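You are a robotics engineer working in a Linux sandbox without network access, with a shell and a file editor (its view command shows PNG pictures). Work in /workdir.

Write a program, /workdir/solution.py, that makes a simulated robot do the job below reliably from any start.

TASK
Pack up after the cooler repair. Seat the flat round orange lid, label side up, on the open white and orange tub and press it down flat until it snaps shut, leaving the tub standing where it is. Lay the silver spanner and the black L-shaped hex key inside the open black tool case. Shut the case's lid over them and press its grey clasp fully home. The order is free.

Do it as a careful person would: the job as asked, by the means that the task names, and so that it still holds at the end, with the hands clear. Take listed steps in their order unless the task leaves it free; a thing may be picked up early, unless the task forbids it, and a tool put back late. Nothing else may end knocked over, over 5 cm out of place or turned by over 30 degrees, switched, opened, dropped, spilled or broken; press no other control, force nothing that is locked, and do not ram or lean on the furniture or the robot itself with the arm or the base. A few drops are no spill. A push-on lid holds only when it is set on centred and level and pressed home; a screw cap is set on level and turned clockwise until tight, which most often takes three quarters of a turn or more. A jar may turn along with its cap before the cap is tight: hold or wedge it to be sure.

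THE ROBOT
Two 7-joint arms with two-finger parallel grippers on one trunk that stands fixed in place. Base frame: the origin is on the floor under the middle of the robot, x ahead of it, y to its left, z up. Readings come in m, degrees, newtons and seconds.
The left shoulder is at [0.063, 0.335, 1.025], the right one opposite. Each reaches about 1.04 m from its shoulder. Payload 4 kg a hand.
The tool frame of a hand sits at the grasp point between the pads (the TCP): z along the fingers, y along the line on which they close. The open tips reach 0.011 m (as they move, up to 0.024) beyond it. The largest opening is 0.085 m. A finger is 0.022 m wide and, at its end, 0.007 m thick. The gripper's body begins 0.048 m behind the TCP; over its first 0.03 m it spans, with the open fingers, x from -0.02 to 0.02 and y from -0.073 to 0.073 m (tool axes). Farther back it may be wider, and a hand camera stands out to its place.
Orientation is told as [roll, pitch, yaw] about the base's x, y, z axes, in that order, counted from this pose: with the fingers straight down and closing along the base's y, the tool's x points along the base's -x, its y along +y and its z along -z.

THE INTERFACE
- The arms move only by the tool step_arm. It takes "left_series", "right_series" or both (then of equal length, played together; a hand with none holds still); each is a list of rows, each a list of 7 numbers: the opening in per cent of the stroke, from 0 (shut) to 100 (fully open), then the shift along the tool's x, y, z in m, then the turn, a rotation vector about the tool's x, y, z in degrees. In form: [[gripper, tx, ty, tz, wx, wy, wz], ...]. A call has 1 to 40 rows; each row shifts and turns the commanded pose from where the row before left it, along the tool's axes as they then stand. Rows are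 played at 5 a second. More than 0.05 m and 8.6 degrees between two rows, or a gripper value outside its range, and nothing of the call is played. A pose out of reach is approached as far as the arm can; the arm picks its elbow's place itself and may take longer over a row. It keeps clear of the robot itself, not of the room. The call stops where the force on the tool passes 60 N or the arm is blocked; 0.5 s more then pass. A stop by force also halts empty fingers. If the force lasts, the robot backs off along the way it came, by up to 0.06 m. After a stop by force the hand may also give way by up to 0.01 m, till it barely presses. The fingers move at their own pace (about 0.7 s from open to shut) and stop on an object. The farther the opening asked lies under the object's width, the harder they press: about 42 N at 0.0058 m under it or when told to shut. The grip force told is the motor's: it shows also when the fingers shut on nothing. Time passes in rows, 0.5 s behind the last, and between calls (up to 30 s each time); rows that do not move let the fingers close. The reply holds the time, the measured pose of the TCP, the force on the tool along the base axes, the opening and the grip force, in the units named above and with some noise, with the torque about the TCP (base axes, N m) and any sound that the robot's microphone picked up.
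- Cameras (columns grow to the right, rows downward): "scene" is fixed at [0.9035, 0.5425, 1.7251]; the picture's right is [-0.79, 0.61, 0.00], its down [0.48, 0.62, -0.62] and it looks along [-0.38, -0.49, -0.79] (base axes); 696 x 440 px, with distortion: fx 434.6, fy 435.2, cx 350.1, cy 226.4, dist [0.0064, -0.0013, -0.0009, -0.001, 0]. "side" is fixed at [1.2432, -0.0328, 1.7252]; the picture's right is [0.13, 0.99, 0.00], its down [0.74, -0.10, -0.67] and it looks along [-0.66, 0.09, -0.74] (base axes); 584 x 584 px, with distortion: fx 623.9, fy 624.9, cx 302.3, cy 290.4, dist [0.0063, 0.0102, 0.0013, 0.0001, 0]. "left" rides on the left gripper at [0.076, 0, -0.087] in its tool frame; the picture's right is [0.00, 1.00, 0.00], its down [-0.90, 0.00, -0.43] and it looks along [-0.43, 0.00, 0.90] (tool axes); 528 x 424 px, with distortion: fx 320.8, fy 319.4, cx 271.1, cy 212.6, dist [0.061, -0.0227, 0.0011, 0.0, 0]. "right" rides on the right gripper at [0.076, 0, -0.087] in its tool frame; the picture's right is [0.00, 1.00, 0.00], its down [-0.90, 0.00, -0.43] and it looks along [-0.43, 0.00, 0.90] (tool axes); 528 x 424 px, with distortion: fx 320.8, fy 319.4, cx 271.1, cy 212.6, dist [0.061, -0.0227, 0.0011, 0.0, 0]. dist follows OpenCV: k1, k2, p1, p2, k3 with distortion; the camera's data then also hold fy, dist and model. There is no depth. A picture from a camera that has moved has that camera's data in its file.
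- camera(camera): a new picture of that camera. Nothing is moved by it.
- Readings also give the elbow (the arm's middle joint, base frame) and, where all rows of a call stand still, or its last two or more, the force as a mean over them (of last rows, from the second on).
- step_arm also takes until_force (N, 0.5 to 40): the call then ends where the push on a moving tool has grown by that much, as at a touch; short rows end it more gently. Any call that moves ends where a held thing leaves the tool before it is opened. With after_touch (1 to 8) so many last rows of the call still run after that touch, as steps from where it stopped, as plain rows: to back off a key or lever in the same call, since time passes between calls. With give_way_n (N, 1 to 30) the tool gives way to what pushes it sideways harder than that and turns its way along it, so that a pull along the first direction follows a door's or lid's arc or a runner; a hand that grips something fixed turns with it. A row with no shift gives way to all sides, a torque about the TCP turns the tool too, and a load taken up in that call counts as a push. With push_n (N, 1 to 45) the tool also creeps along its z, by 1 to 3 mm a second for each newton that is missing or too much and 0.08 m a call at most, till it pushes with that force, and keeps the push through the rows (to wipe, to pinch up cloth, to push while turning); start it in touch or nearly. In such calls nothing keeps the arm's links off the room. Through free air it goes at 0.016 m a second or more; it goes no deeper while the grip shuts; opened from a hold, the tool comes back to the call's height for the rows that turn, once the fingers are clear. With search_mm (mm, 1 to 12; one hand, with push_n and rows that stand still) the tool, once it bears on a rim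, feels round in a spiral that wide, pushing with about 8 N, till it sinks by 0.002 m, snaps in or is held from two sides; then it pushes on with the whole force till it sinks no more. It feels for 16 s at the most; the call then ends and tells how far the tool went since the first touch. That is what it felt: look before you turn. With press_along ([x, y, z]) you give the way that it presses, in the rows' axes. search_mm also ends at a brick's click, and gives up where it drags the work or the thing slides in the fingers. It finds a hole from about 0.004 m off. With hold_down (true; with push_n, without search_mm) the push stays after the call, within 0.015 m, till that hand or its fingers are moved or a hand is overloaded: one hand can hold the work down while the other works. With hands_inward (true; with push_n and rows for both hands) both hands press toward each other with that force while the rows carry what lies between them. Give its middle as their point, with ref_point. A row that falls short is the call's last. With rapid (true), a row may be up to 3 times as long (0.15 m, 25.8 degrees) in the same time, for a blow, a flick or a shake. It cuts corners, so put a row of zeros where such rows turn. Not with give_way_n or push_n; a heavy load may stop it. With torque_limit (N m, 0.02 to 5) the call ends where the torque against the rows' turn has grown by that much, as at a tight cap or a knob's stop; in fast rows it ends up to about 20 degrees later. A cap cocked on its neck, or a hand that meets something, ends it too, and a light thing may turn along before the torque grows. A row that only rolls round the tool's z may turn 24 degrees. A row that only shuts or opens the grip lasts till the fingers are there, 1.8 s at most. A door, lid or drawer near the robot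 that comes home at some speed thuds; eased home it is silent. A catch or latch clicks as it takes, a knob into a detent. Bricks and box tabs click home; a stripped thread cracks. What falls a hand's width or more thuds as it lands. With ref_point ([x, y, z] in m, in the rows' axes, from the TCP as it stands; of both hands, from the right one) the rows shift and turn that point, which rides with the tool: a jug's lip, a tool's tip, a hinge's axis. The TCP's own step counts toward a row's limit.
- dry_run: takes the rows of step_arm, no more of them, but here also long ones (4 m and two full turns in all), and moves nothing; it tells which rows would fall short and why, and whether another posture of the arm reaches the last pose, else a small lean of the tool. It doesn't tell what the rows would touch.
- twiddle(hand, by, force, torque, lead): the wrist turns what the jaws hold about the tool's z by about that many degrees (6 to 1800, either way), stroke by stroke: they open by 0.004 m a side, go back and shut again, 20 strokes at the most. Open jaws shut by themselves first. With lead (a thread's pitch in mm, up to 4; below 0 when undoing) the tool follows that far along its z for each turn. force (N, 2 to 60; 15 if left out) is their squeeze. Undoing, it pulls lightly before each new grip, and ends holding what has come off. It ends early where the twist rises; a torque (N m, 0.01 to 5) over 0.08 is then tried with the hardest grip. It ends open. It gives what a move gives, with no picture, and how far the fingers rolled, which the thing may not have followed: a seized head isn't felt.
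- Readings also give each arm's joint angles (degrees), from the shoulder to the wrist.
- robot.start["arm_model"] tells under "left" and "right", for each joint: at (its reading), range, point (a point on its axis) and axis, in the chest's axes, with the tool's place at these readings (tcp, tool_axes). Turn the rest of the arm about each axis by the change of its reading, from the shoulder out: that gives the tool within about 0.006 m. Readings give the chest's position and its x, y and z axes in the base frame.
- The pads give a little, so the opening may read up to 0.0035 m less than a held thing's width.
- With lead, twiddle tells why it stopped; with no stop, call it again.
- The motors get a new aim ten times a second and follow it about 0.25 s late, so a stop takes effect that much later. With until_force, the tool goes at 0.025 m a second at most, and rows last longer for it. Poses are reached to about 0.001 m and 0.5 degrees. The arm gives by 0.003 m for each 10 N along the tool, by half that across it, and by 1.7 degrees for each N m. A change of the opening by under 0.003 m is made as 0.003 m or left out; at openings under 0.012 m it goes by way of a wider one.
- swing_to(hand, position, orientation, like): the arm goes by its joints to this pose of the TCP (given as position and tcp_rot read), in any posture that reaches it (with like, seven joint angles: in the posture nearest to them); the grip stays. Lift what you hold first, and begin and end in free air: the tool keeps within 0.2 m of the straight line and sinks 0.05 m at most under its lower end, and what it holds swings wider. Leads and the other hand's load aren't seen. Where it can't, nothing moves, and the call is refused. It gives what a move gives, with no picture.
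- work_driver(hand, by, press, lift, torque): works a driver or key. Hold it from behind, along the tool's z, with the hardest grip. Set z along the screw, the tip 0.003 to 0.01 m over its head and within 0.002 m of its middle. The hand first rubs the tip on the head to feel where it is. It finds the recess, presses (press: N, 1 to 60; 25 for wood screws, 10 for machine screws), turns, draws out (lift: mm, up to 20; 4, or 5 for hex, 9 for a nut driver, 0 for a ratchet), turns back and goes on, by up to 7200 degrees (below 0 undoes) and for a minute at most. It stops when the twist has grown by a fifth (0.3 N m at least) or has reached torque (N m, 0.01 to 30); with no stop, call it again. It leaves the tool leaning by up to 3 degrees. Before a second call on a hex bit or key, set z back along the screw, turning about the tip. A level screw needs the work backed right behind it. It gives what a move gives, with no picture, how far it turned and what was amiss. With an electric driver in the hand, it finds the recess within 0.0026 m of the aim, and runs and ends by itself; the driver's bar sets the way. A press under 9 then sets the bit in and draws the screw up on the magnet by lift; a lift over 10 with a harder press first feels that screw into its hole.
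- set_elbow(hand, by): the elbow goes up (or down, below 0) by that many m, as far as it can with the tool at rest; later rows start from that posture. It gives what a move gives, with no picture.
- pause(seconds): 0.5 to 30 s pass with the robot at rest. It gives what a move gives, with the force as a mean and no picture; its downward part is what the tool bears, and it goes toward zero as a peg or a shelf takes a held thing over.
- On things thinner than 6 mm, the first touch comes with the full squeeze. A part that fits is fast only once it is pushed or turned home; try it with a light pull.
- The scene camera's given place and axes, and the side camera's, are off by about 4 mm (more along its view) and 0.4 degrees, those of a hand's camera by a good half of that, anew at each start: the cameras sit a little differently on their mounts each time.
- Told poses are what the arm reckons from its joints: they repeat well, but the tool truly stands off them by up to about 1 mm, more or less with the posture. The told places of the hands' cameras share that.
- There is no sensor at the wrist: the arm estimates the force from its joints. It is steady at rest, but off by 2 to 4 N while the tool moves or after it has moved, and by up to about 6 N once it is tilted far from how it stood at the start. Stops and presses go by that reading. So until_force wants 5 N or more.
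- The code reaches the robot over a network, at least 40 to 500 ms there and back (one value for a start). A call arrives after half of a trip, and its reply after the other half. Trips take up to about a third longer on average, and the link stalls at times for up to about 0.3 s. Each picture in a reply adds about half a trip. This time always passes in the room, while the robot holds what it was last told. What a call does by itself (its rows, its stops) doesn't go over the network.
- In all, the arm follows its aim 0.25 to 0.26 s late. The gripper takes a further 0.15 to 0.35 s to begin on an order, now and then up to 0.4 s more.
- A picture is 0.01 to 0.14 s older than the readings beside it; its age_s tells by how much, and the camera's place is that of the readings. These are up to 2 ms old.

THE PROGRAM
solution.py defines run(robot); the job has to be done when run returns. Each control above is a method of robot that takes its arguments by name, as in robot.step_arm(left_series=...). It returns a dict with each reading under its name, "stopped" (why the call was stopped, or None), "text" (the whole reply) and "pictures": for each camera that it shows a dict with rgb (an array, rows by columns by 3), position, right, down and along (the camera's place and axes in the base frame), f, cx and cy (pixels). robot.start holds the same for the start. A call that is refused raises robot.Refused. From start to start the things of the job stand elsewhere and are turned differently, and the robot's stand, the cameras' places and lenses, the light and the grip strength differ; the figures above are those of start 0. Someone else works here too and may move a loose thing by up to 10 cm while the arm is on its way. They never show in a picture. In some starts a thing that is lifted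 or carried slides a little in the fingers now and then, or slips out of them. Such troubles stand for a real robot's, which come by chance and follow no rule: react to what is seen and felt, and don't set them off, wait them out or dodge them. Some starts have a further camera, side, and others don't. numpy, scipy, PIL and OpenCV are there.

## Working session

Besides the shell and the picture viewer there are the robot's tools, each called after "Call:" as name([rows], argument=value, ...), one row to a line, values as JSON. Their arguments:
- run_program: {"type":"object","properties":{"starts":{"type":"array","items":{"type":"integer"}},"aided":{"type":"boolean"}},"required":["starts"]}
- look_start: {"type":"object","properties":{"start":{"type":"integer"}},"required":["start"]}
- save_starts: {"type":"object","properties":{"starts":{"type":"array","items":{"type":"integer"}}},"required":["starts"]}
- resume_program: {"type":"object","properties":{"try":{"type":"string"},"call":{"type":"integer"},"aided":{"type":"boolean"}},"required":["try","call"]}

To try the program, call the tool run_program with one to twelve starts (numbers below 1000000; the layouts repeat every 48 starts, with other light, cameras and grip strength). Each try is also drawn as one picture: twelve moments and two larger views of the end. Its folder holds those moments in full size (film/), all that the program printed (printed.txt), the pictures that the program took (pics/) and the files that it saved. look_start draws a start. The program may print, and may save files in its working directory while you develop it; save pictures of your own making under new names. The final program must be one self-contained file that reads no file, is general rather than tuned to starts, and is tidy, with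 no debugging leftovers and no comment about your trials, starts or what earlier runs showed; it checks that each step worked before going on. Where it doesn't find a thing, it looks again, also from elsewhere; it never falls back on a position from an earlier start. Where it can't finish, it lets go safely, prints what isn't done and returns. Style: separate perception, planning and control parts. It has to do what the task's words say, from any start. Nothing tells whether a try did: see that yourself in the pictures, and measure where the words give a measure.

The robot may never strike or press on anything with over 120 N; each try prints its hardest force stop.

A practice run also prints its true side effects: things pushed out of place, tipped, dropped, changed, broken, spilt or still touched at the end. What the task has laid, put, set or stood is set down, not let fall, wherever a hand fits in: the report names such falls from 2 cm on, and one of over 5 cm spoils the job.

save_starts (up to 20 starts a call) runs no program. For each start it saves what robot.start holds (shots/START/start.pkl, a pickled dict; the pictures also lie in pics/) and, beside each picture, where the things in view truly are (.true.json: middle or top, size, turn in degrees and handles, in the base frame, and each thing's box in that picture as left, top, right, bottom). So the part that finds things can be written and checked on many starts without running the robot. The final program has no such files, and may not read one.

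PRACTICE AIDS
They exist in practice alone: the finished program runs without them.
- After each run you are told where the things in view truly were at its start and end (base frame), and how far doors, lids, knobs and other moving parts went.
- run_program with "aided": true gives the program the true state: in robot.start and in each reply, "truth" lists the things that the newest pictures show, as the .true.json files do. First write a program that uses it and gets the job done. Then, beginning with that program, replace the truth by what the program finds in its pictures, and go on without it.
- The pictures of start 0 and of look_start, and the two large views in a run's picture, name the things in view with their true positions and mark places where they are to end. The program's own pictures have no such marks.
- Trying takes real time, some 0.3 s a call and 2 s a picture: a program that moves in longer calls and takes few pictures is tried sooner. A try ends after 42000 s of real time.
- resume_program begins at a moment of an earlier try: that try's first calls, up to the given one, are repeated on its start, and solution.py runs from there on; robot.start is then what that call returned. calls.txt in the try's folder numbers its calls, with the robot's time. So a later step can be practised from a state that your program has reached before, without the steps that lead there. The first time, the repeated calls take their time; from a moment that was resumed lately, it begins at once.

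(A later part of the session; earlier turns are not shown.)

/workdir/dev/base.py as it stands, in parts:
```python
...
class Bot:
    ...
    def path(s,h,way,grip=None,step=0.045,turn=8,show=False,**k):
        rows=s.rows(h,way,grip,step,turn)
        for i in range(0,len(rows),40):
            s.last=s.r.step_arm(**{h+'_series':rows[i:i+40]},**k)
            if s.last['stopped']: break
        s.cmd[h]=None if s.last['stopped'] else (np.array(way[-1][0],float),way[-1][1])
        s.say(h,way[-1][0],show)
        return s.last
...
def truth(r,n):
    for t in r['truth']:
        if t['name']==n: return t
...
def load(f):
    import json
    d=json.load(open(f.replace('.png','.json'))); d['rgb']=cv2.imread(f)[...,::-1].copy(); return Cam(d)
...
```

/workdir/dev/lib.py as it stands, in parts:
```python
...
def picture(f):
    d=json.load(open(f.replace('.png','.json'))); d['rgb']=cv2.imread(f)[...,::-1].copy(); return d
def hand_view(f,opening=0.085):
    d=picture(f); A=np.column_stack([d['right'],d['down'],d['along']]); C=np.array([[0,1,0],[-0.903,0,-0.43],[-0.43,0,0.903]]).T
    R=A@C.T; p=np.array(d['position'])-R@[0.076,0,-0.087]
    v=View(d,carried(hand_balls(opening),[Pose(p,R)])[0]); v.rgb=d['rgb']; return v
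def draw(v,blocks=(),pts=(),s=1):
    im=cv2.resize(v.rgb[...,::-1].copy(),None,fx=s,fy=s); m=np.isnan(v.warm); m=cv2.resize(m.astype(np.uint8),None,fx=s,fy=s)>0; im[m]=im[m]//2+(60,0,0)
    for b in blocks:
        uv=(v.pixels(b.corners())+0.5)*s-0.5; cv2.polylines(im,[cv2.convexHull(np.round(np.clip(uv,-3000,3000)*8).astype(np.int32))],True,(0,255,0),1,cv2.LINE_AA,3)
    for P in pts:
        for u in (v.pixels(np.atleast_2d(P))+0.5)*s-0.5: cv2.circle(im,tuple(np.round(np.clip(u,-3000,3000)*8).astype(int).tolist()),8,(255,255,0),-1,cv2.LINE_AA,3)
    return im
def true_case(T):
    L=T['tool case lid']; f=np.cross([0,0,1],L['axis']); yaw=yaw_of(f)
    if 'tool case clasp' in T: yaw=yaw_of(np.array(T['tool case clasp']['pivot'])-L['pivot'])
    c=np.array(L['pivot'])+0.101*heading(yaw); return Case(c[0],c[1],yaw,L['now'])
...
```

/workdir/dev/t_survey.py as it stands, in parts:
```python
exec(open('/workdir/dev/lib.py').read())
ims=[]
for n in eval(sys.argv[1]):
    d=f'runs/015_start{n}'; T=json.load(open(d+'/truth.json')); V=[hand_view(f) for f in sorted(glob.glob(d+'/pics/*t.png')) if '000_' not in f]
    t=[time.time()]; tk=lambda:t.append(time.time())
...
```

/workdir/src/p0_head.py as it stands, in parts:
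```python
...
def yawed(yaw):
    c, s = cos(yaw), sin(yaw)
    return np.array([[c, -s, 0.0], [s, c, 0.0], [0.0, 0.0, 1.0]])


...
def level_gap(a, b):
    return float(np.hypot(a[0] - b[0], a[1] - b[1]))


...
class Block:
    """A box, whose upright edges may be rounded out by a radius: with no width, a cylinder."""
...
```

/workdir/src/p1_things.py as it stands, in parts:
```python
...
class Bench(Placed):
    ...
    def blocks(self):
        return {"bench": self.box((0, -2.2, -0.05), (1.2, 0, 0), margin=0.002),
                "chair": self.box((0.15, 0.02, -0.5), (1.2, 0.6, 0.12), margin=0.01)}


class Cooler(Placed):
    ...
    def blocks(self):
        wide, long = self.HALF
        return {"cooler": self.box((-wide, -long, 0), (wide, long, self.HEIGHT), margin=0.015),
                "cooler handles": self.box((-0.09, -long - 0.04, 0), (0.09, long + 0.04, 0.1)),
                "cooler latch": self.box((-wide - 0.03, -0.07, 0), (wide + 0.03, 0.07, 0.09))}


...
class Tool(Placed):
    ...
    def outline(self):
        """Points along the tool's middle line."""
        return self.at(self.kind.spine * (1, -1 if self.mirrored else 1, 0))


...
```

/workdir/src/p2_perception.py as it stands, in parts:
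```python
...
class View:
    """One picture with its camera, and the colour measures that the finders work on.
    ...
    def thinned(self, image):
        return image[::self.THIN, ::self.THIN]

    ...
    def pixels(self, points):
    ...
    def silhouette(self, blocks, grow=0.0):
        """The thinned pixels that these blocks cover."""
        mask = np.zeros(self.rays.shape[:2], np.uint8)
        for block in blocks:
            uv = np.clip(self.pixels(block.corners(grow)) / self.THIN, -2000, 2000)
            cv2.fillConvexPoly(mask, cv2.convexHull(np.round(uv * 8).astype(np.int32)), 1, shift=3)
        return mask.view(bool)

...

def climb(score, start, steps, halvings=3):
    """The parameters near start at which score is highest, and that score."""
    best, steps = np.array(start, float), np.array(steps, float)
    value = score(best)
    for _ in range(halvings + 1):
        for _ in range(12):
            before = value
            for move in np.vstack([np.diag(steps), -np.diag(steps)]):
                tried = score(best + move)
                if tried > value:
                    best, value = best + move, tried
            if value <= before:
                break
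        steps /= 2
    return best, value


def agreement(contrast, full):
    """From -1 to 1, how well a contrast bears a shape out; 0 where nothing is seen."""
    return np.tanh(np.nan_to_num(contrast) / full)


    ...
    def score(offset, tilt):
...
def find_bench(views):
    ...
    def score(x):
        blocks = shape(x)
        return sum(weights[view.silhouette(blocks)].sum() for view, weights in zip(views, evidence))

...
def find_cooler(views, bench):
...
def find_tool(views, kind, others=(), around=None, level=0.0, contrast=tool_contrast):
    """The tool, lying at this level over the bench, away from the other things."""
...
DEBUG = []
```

View /workdir/tmp/m1.png

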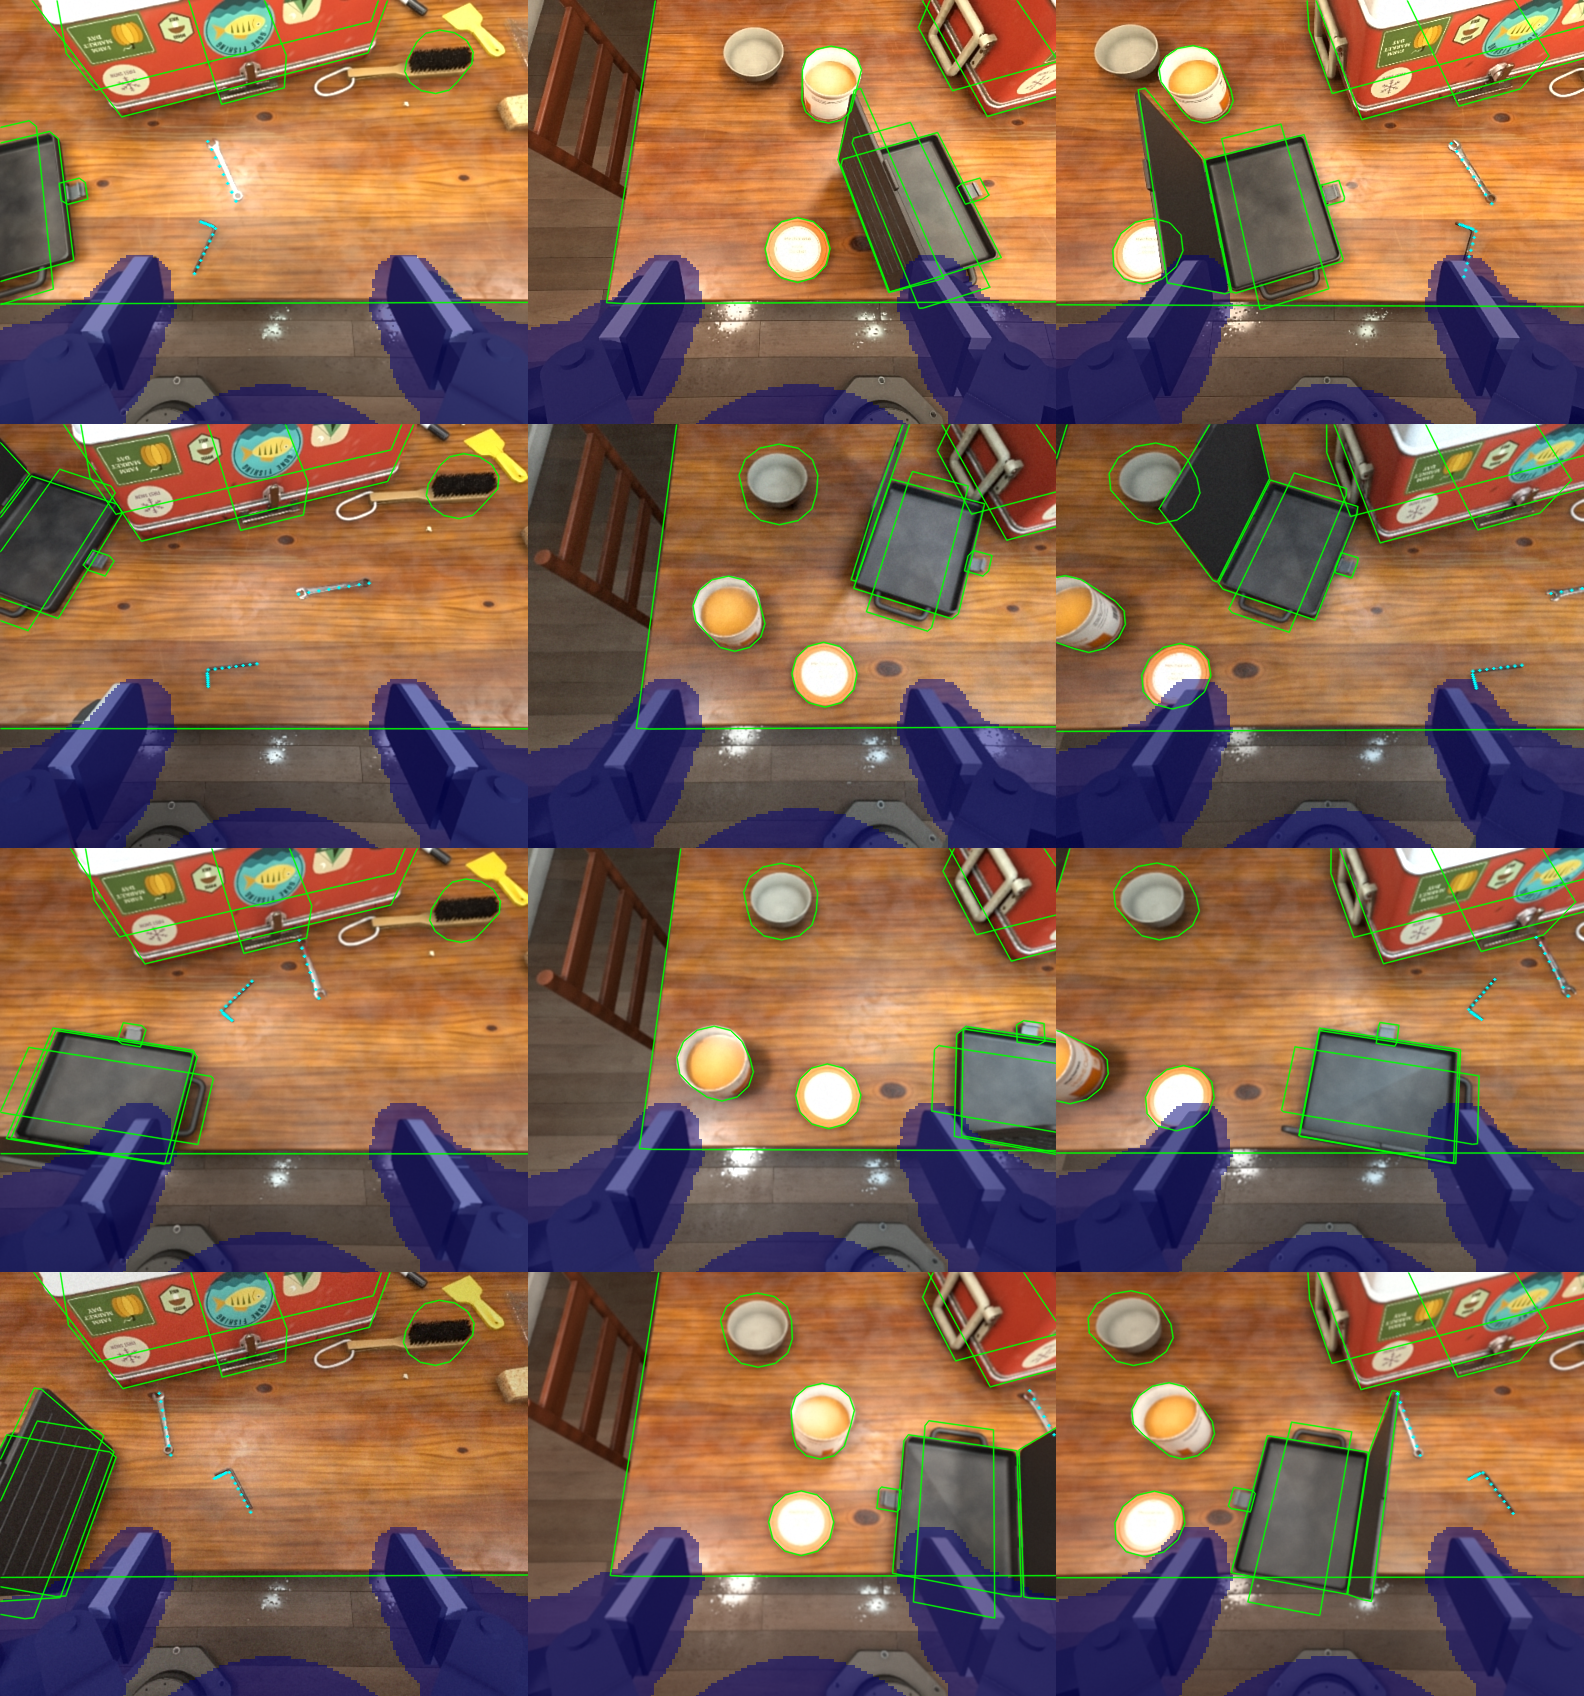

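```bash
cd /workdir && python3 - <<'E'
import re
p='src/p2_perception.py'; s=open(p).read()
old=s[s.index('def climb('):s.index('def agreement(')]
new='''def climb(score, start, steps, halvings=3):
    """The parameters near start at which score is highest, and that score."""
    best, value = np.array(start, float), score(np.array(start, float))
    single = [sign * step for step in np.diag(steps) if step.any() for sign in (1, -1)]
    double = [a + b for a, b in itertools.combinations(single, 2) if (a + b).any()]
    for scale in 0.5 ** np.arange(halvings + 1):
        for _ in range(15):
            before = value
            for moves in (single, double):
                for move in moves if value <= before else ():
                    tried = score(best + scale * move)
                    if tried > value:
                        best, value = best + scale * move, tried
            if value <= before:
                break
    return best, value


'''
s=s.replace(old,new); open(p,'w').write(s)
E
cat > dev/t_fp.py <<'E'
exec(open('/workdir/dev/lib.py').read())
ims=[]
for n in range(12):
    d=f'runs/015_start{n}'; T=json.load(open(d+'/truth.json')); V=[hand_view(f) for f in sorted(glob.glob(d+'/pics/*t.png')) if '000_' not in f]
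    bench=find_bench(V); cool=find_cooler(V,bench); oth=list(cool.blocks().values())+list(true_case(T).blocks().values()); print((cool.origin-bench.origin)[:2].round(3),round(cool.yaw,1),end=' | ')
    for v in V:
        t=find_tool([v],SPANNER,oth)
        if t and level_gap(t.origin,T['spanner']['centre'])>0.02 and DEBUG[0]>0.7:
            im=draw(v,[],[t.outline()],2); u=(v.pixels(t.origin)*2).astype(int); im=cv2.getRectSubPix(im,(260,260),tuple(map(float,u))); cv2.putText(im,f'{n} {DEBUG[0]}',(5,20),0,0.7,(0,255,0),2); ims.append(im)
ims+=[ims[0]*0]*(-len(ims)%6); cv2.imwrite('tmp/m1.png',np.vstack([np.hstack(ims[i:i+6]) for i in range(0,len(ims),6)]))
E
python3 dev/t_fp.py
```

```text
[ 0.613 -0.938] 16.5 | [ 0.618 -0.929] 16.5 | [ 0.613 -0.933] 15.8 | [ 0.617 -0.935] 16.5 | [ 0.608 -0.932] 16.5 | [ 0.616 -0.933] 16.5 | [ 0.608 -0.933] 16.5 | [ 0.611 -0.933] 16.5 | [ 0.608 -0.934] 15.8 | [ 0.633 -0.936] 15.8 | [ 0.626 -0.926] 12.0 | [ 0.637 -0.936] 16.5 | 
```

View /workdir/tmp/m1.png

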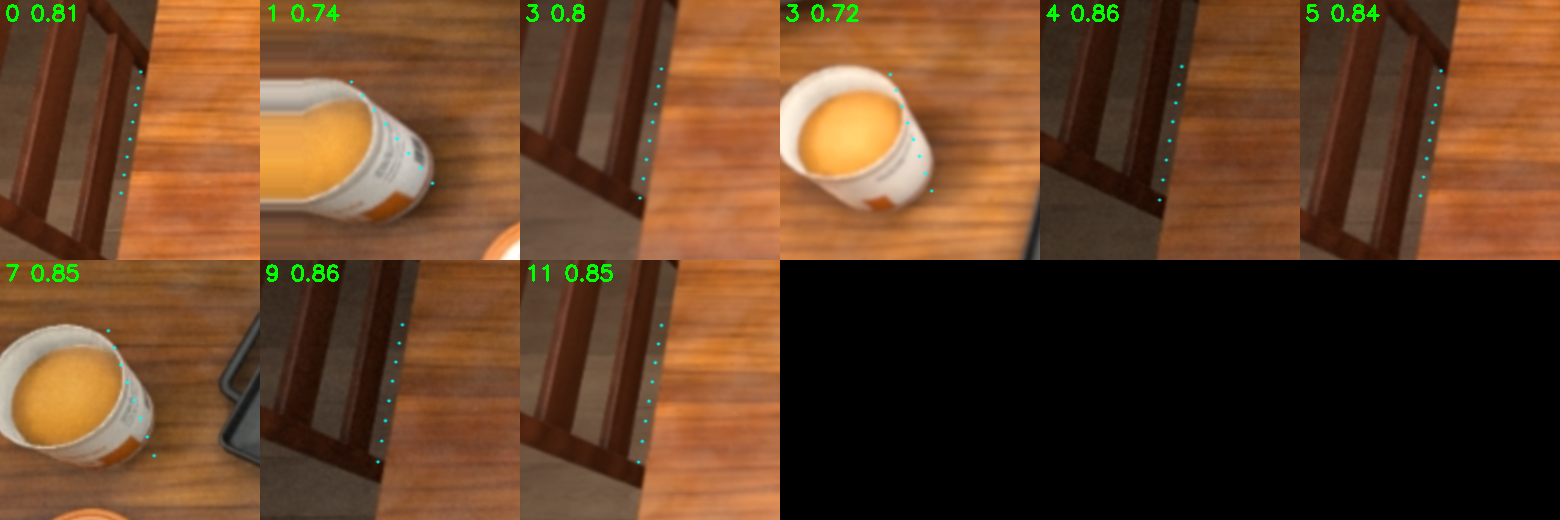

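```bash
cd /workdir && cat > dev/t_cal.py <<'E'
exec(open('/workdir/dev/lib.py').read())
from scipy.optimize import minimize
data=[]
for n in range(12):
    d=f'runs/015_start{n}'; T=json.load(open(d+'/truth.json')); V=[hand_view(f) for f in sorted(glob.glob(d+'/pics/*t.png')) if '000_' not in f]
    bench=find_bench(V); o=np.array([round((bench.origin[0]-0.03)/0.05)*0.05+0.03,round(bench.origin[1]/0.05)*0.05,0.88])
    for c in('scene','side'):
        f=f'{d}/pics/000_{c}.png'
        if os.path.exists(f): v=View(picture(f),np.zeros((0,4))); v.rgb=picture(f)['rgb']; V.append(v)
    for v in V:
        col=np.clip(2*v.thinned(v.warm)-0.6,0,1); w=np.nan_to_num(col*np.clip(v.thinned(v.crimson)/0.12,-1,1))
        data.append((v,w,o,true_case(T)))
def blocks(p,o): return [Block(o+[p[0],p[1],p[5]/2],(p[3]-p[6],p[4]-p[6],p[5]/2),yawed(p[2]),radius=abs(p[6]))]
p,val=climb(lambda p:sum(w[v.silhouette(blocks(p,o))].sum() for v,w,o,_ in data),[0.61,-0.933,16,0.17,0.275,0.215,0.03],[0.006,0.006,1,0.006,0.006,0.01,0.01],2); print(p.round(4),val)
ims=[cv2.resize(draw(v,blocks(p,o)+[Block(o+[p[0],p[1],0.31],(p[3]-0.04,p[4]-0.04,0),yawed(p[2]),radius=0.025)]),(528,424)) for v,w,o,_ in [data[i] for i in(0,2,3,-5,-3,-2,-7,-12)]]
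cv2.imwrite('tmp/m1.png',np.vstack([np.hstack(ims[:4]),np.hstack(ims[4:])]))
E
python3 dev/t_cal.py
```

```text
[ 6.055e-01 -9.360e-01  1.600e+01  1.625e-01  2.750e-01  1.900e-01
  1.000e-02] 31337.049
```

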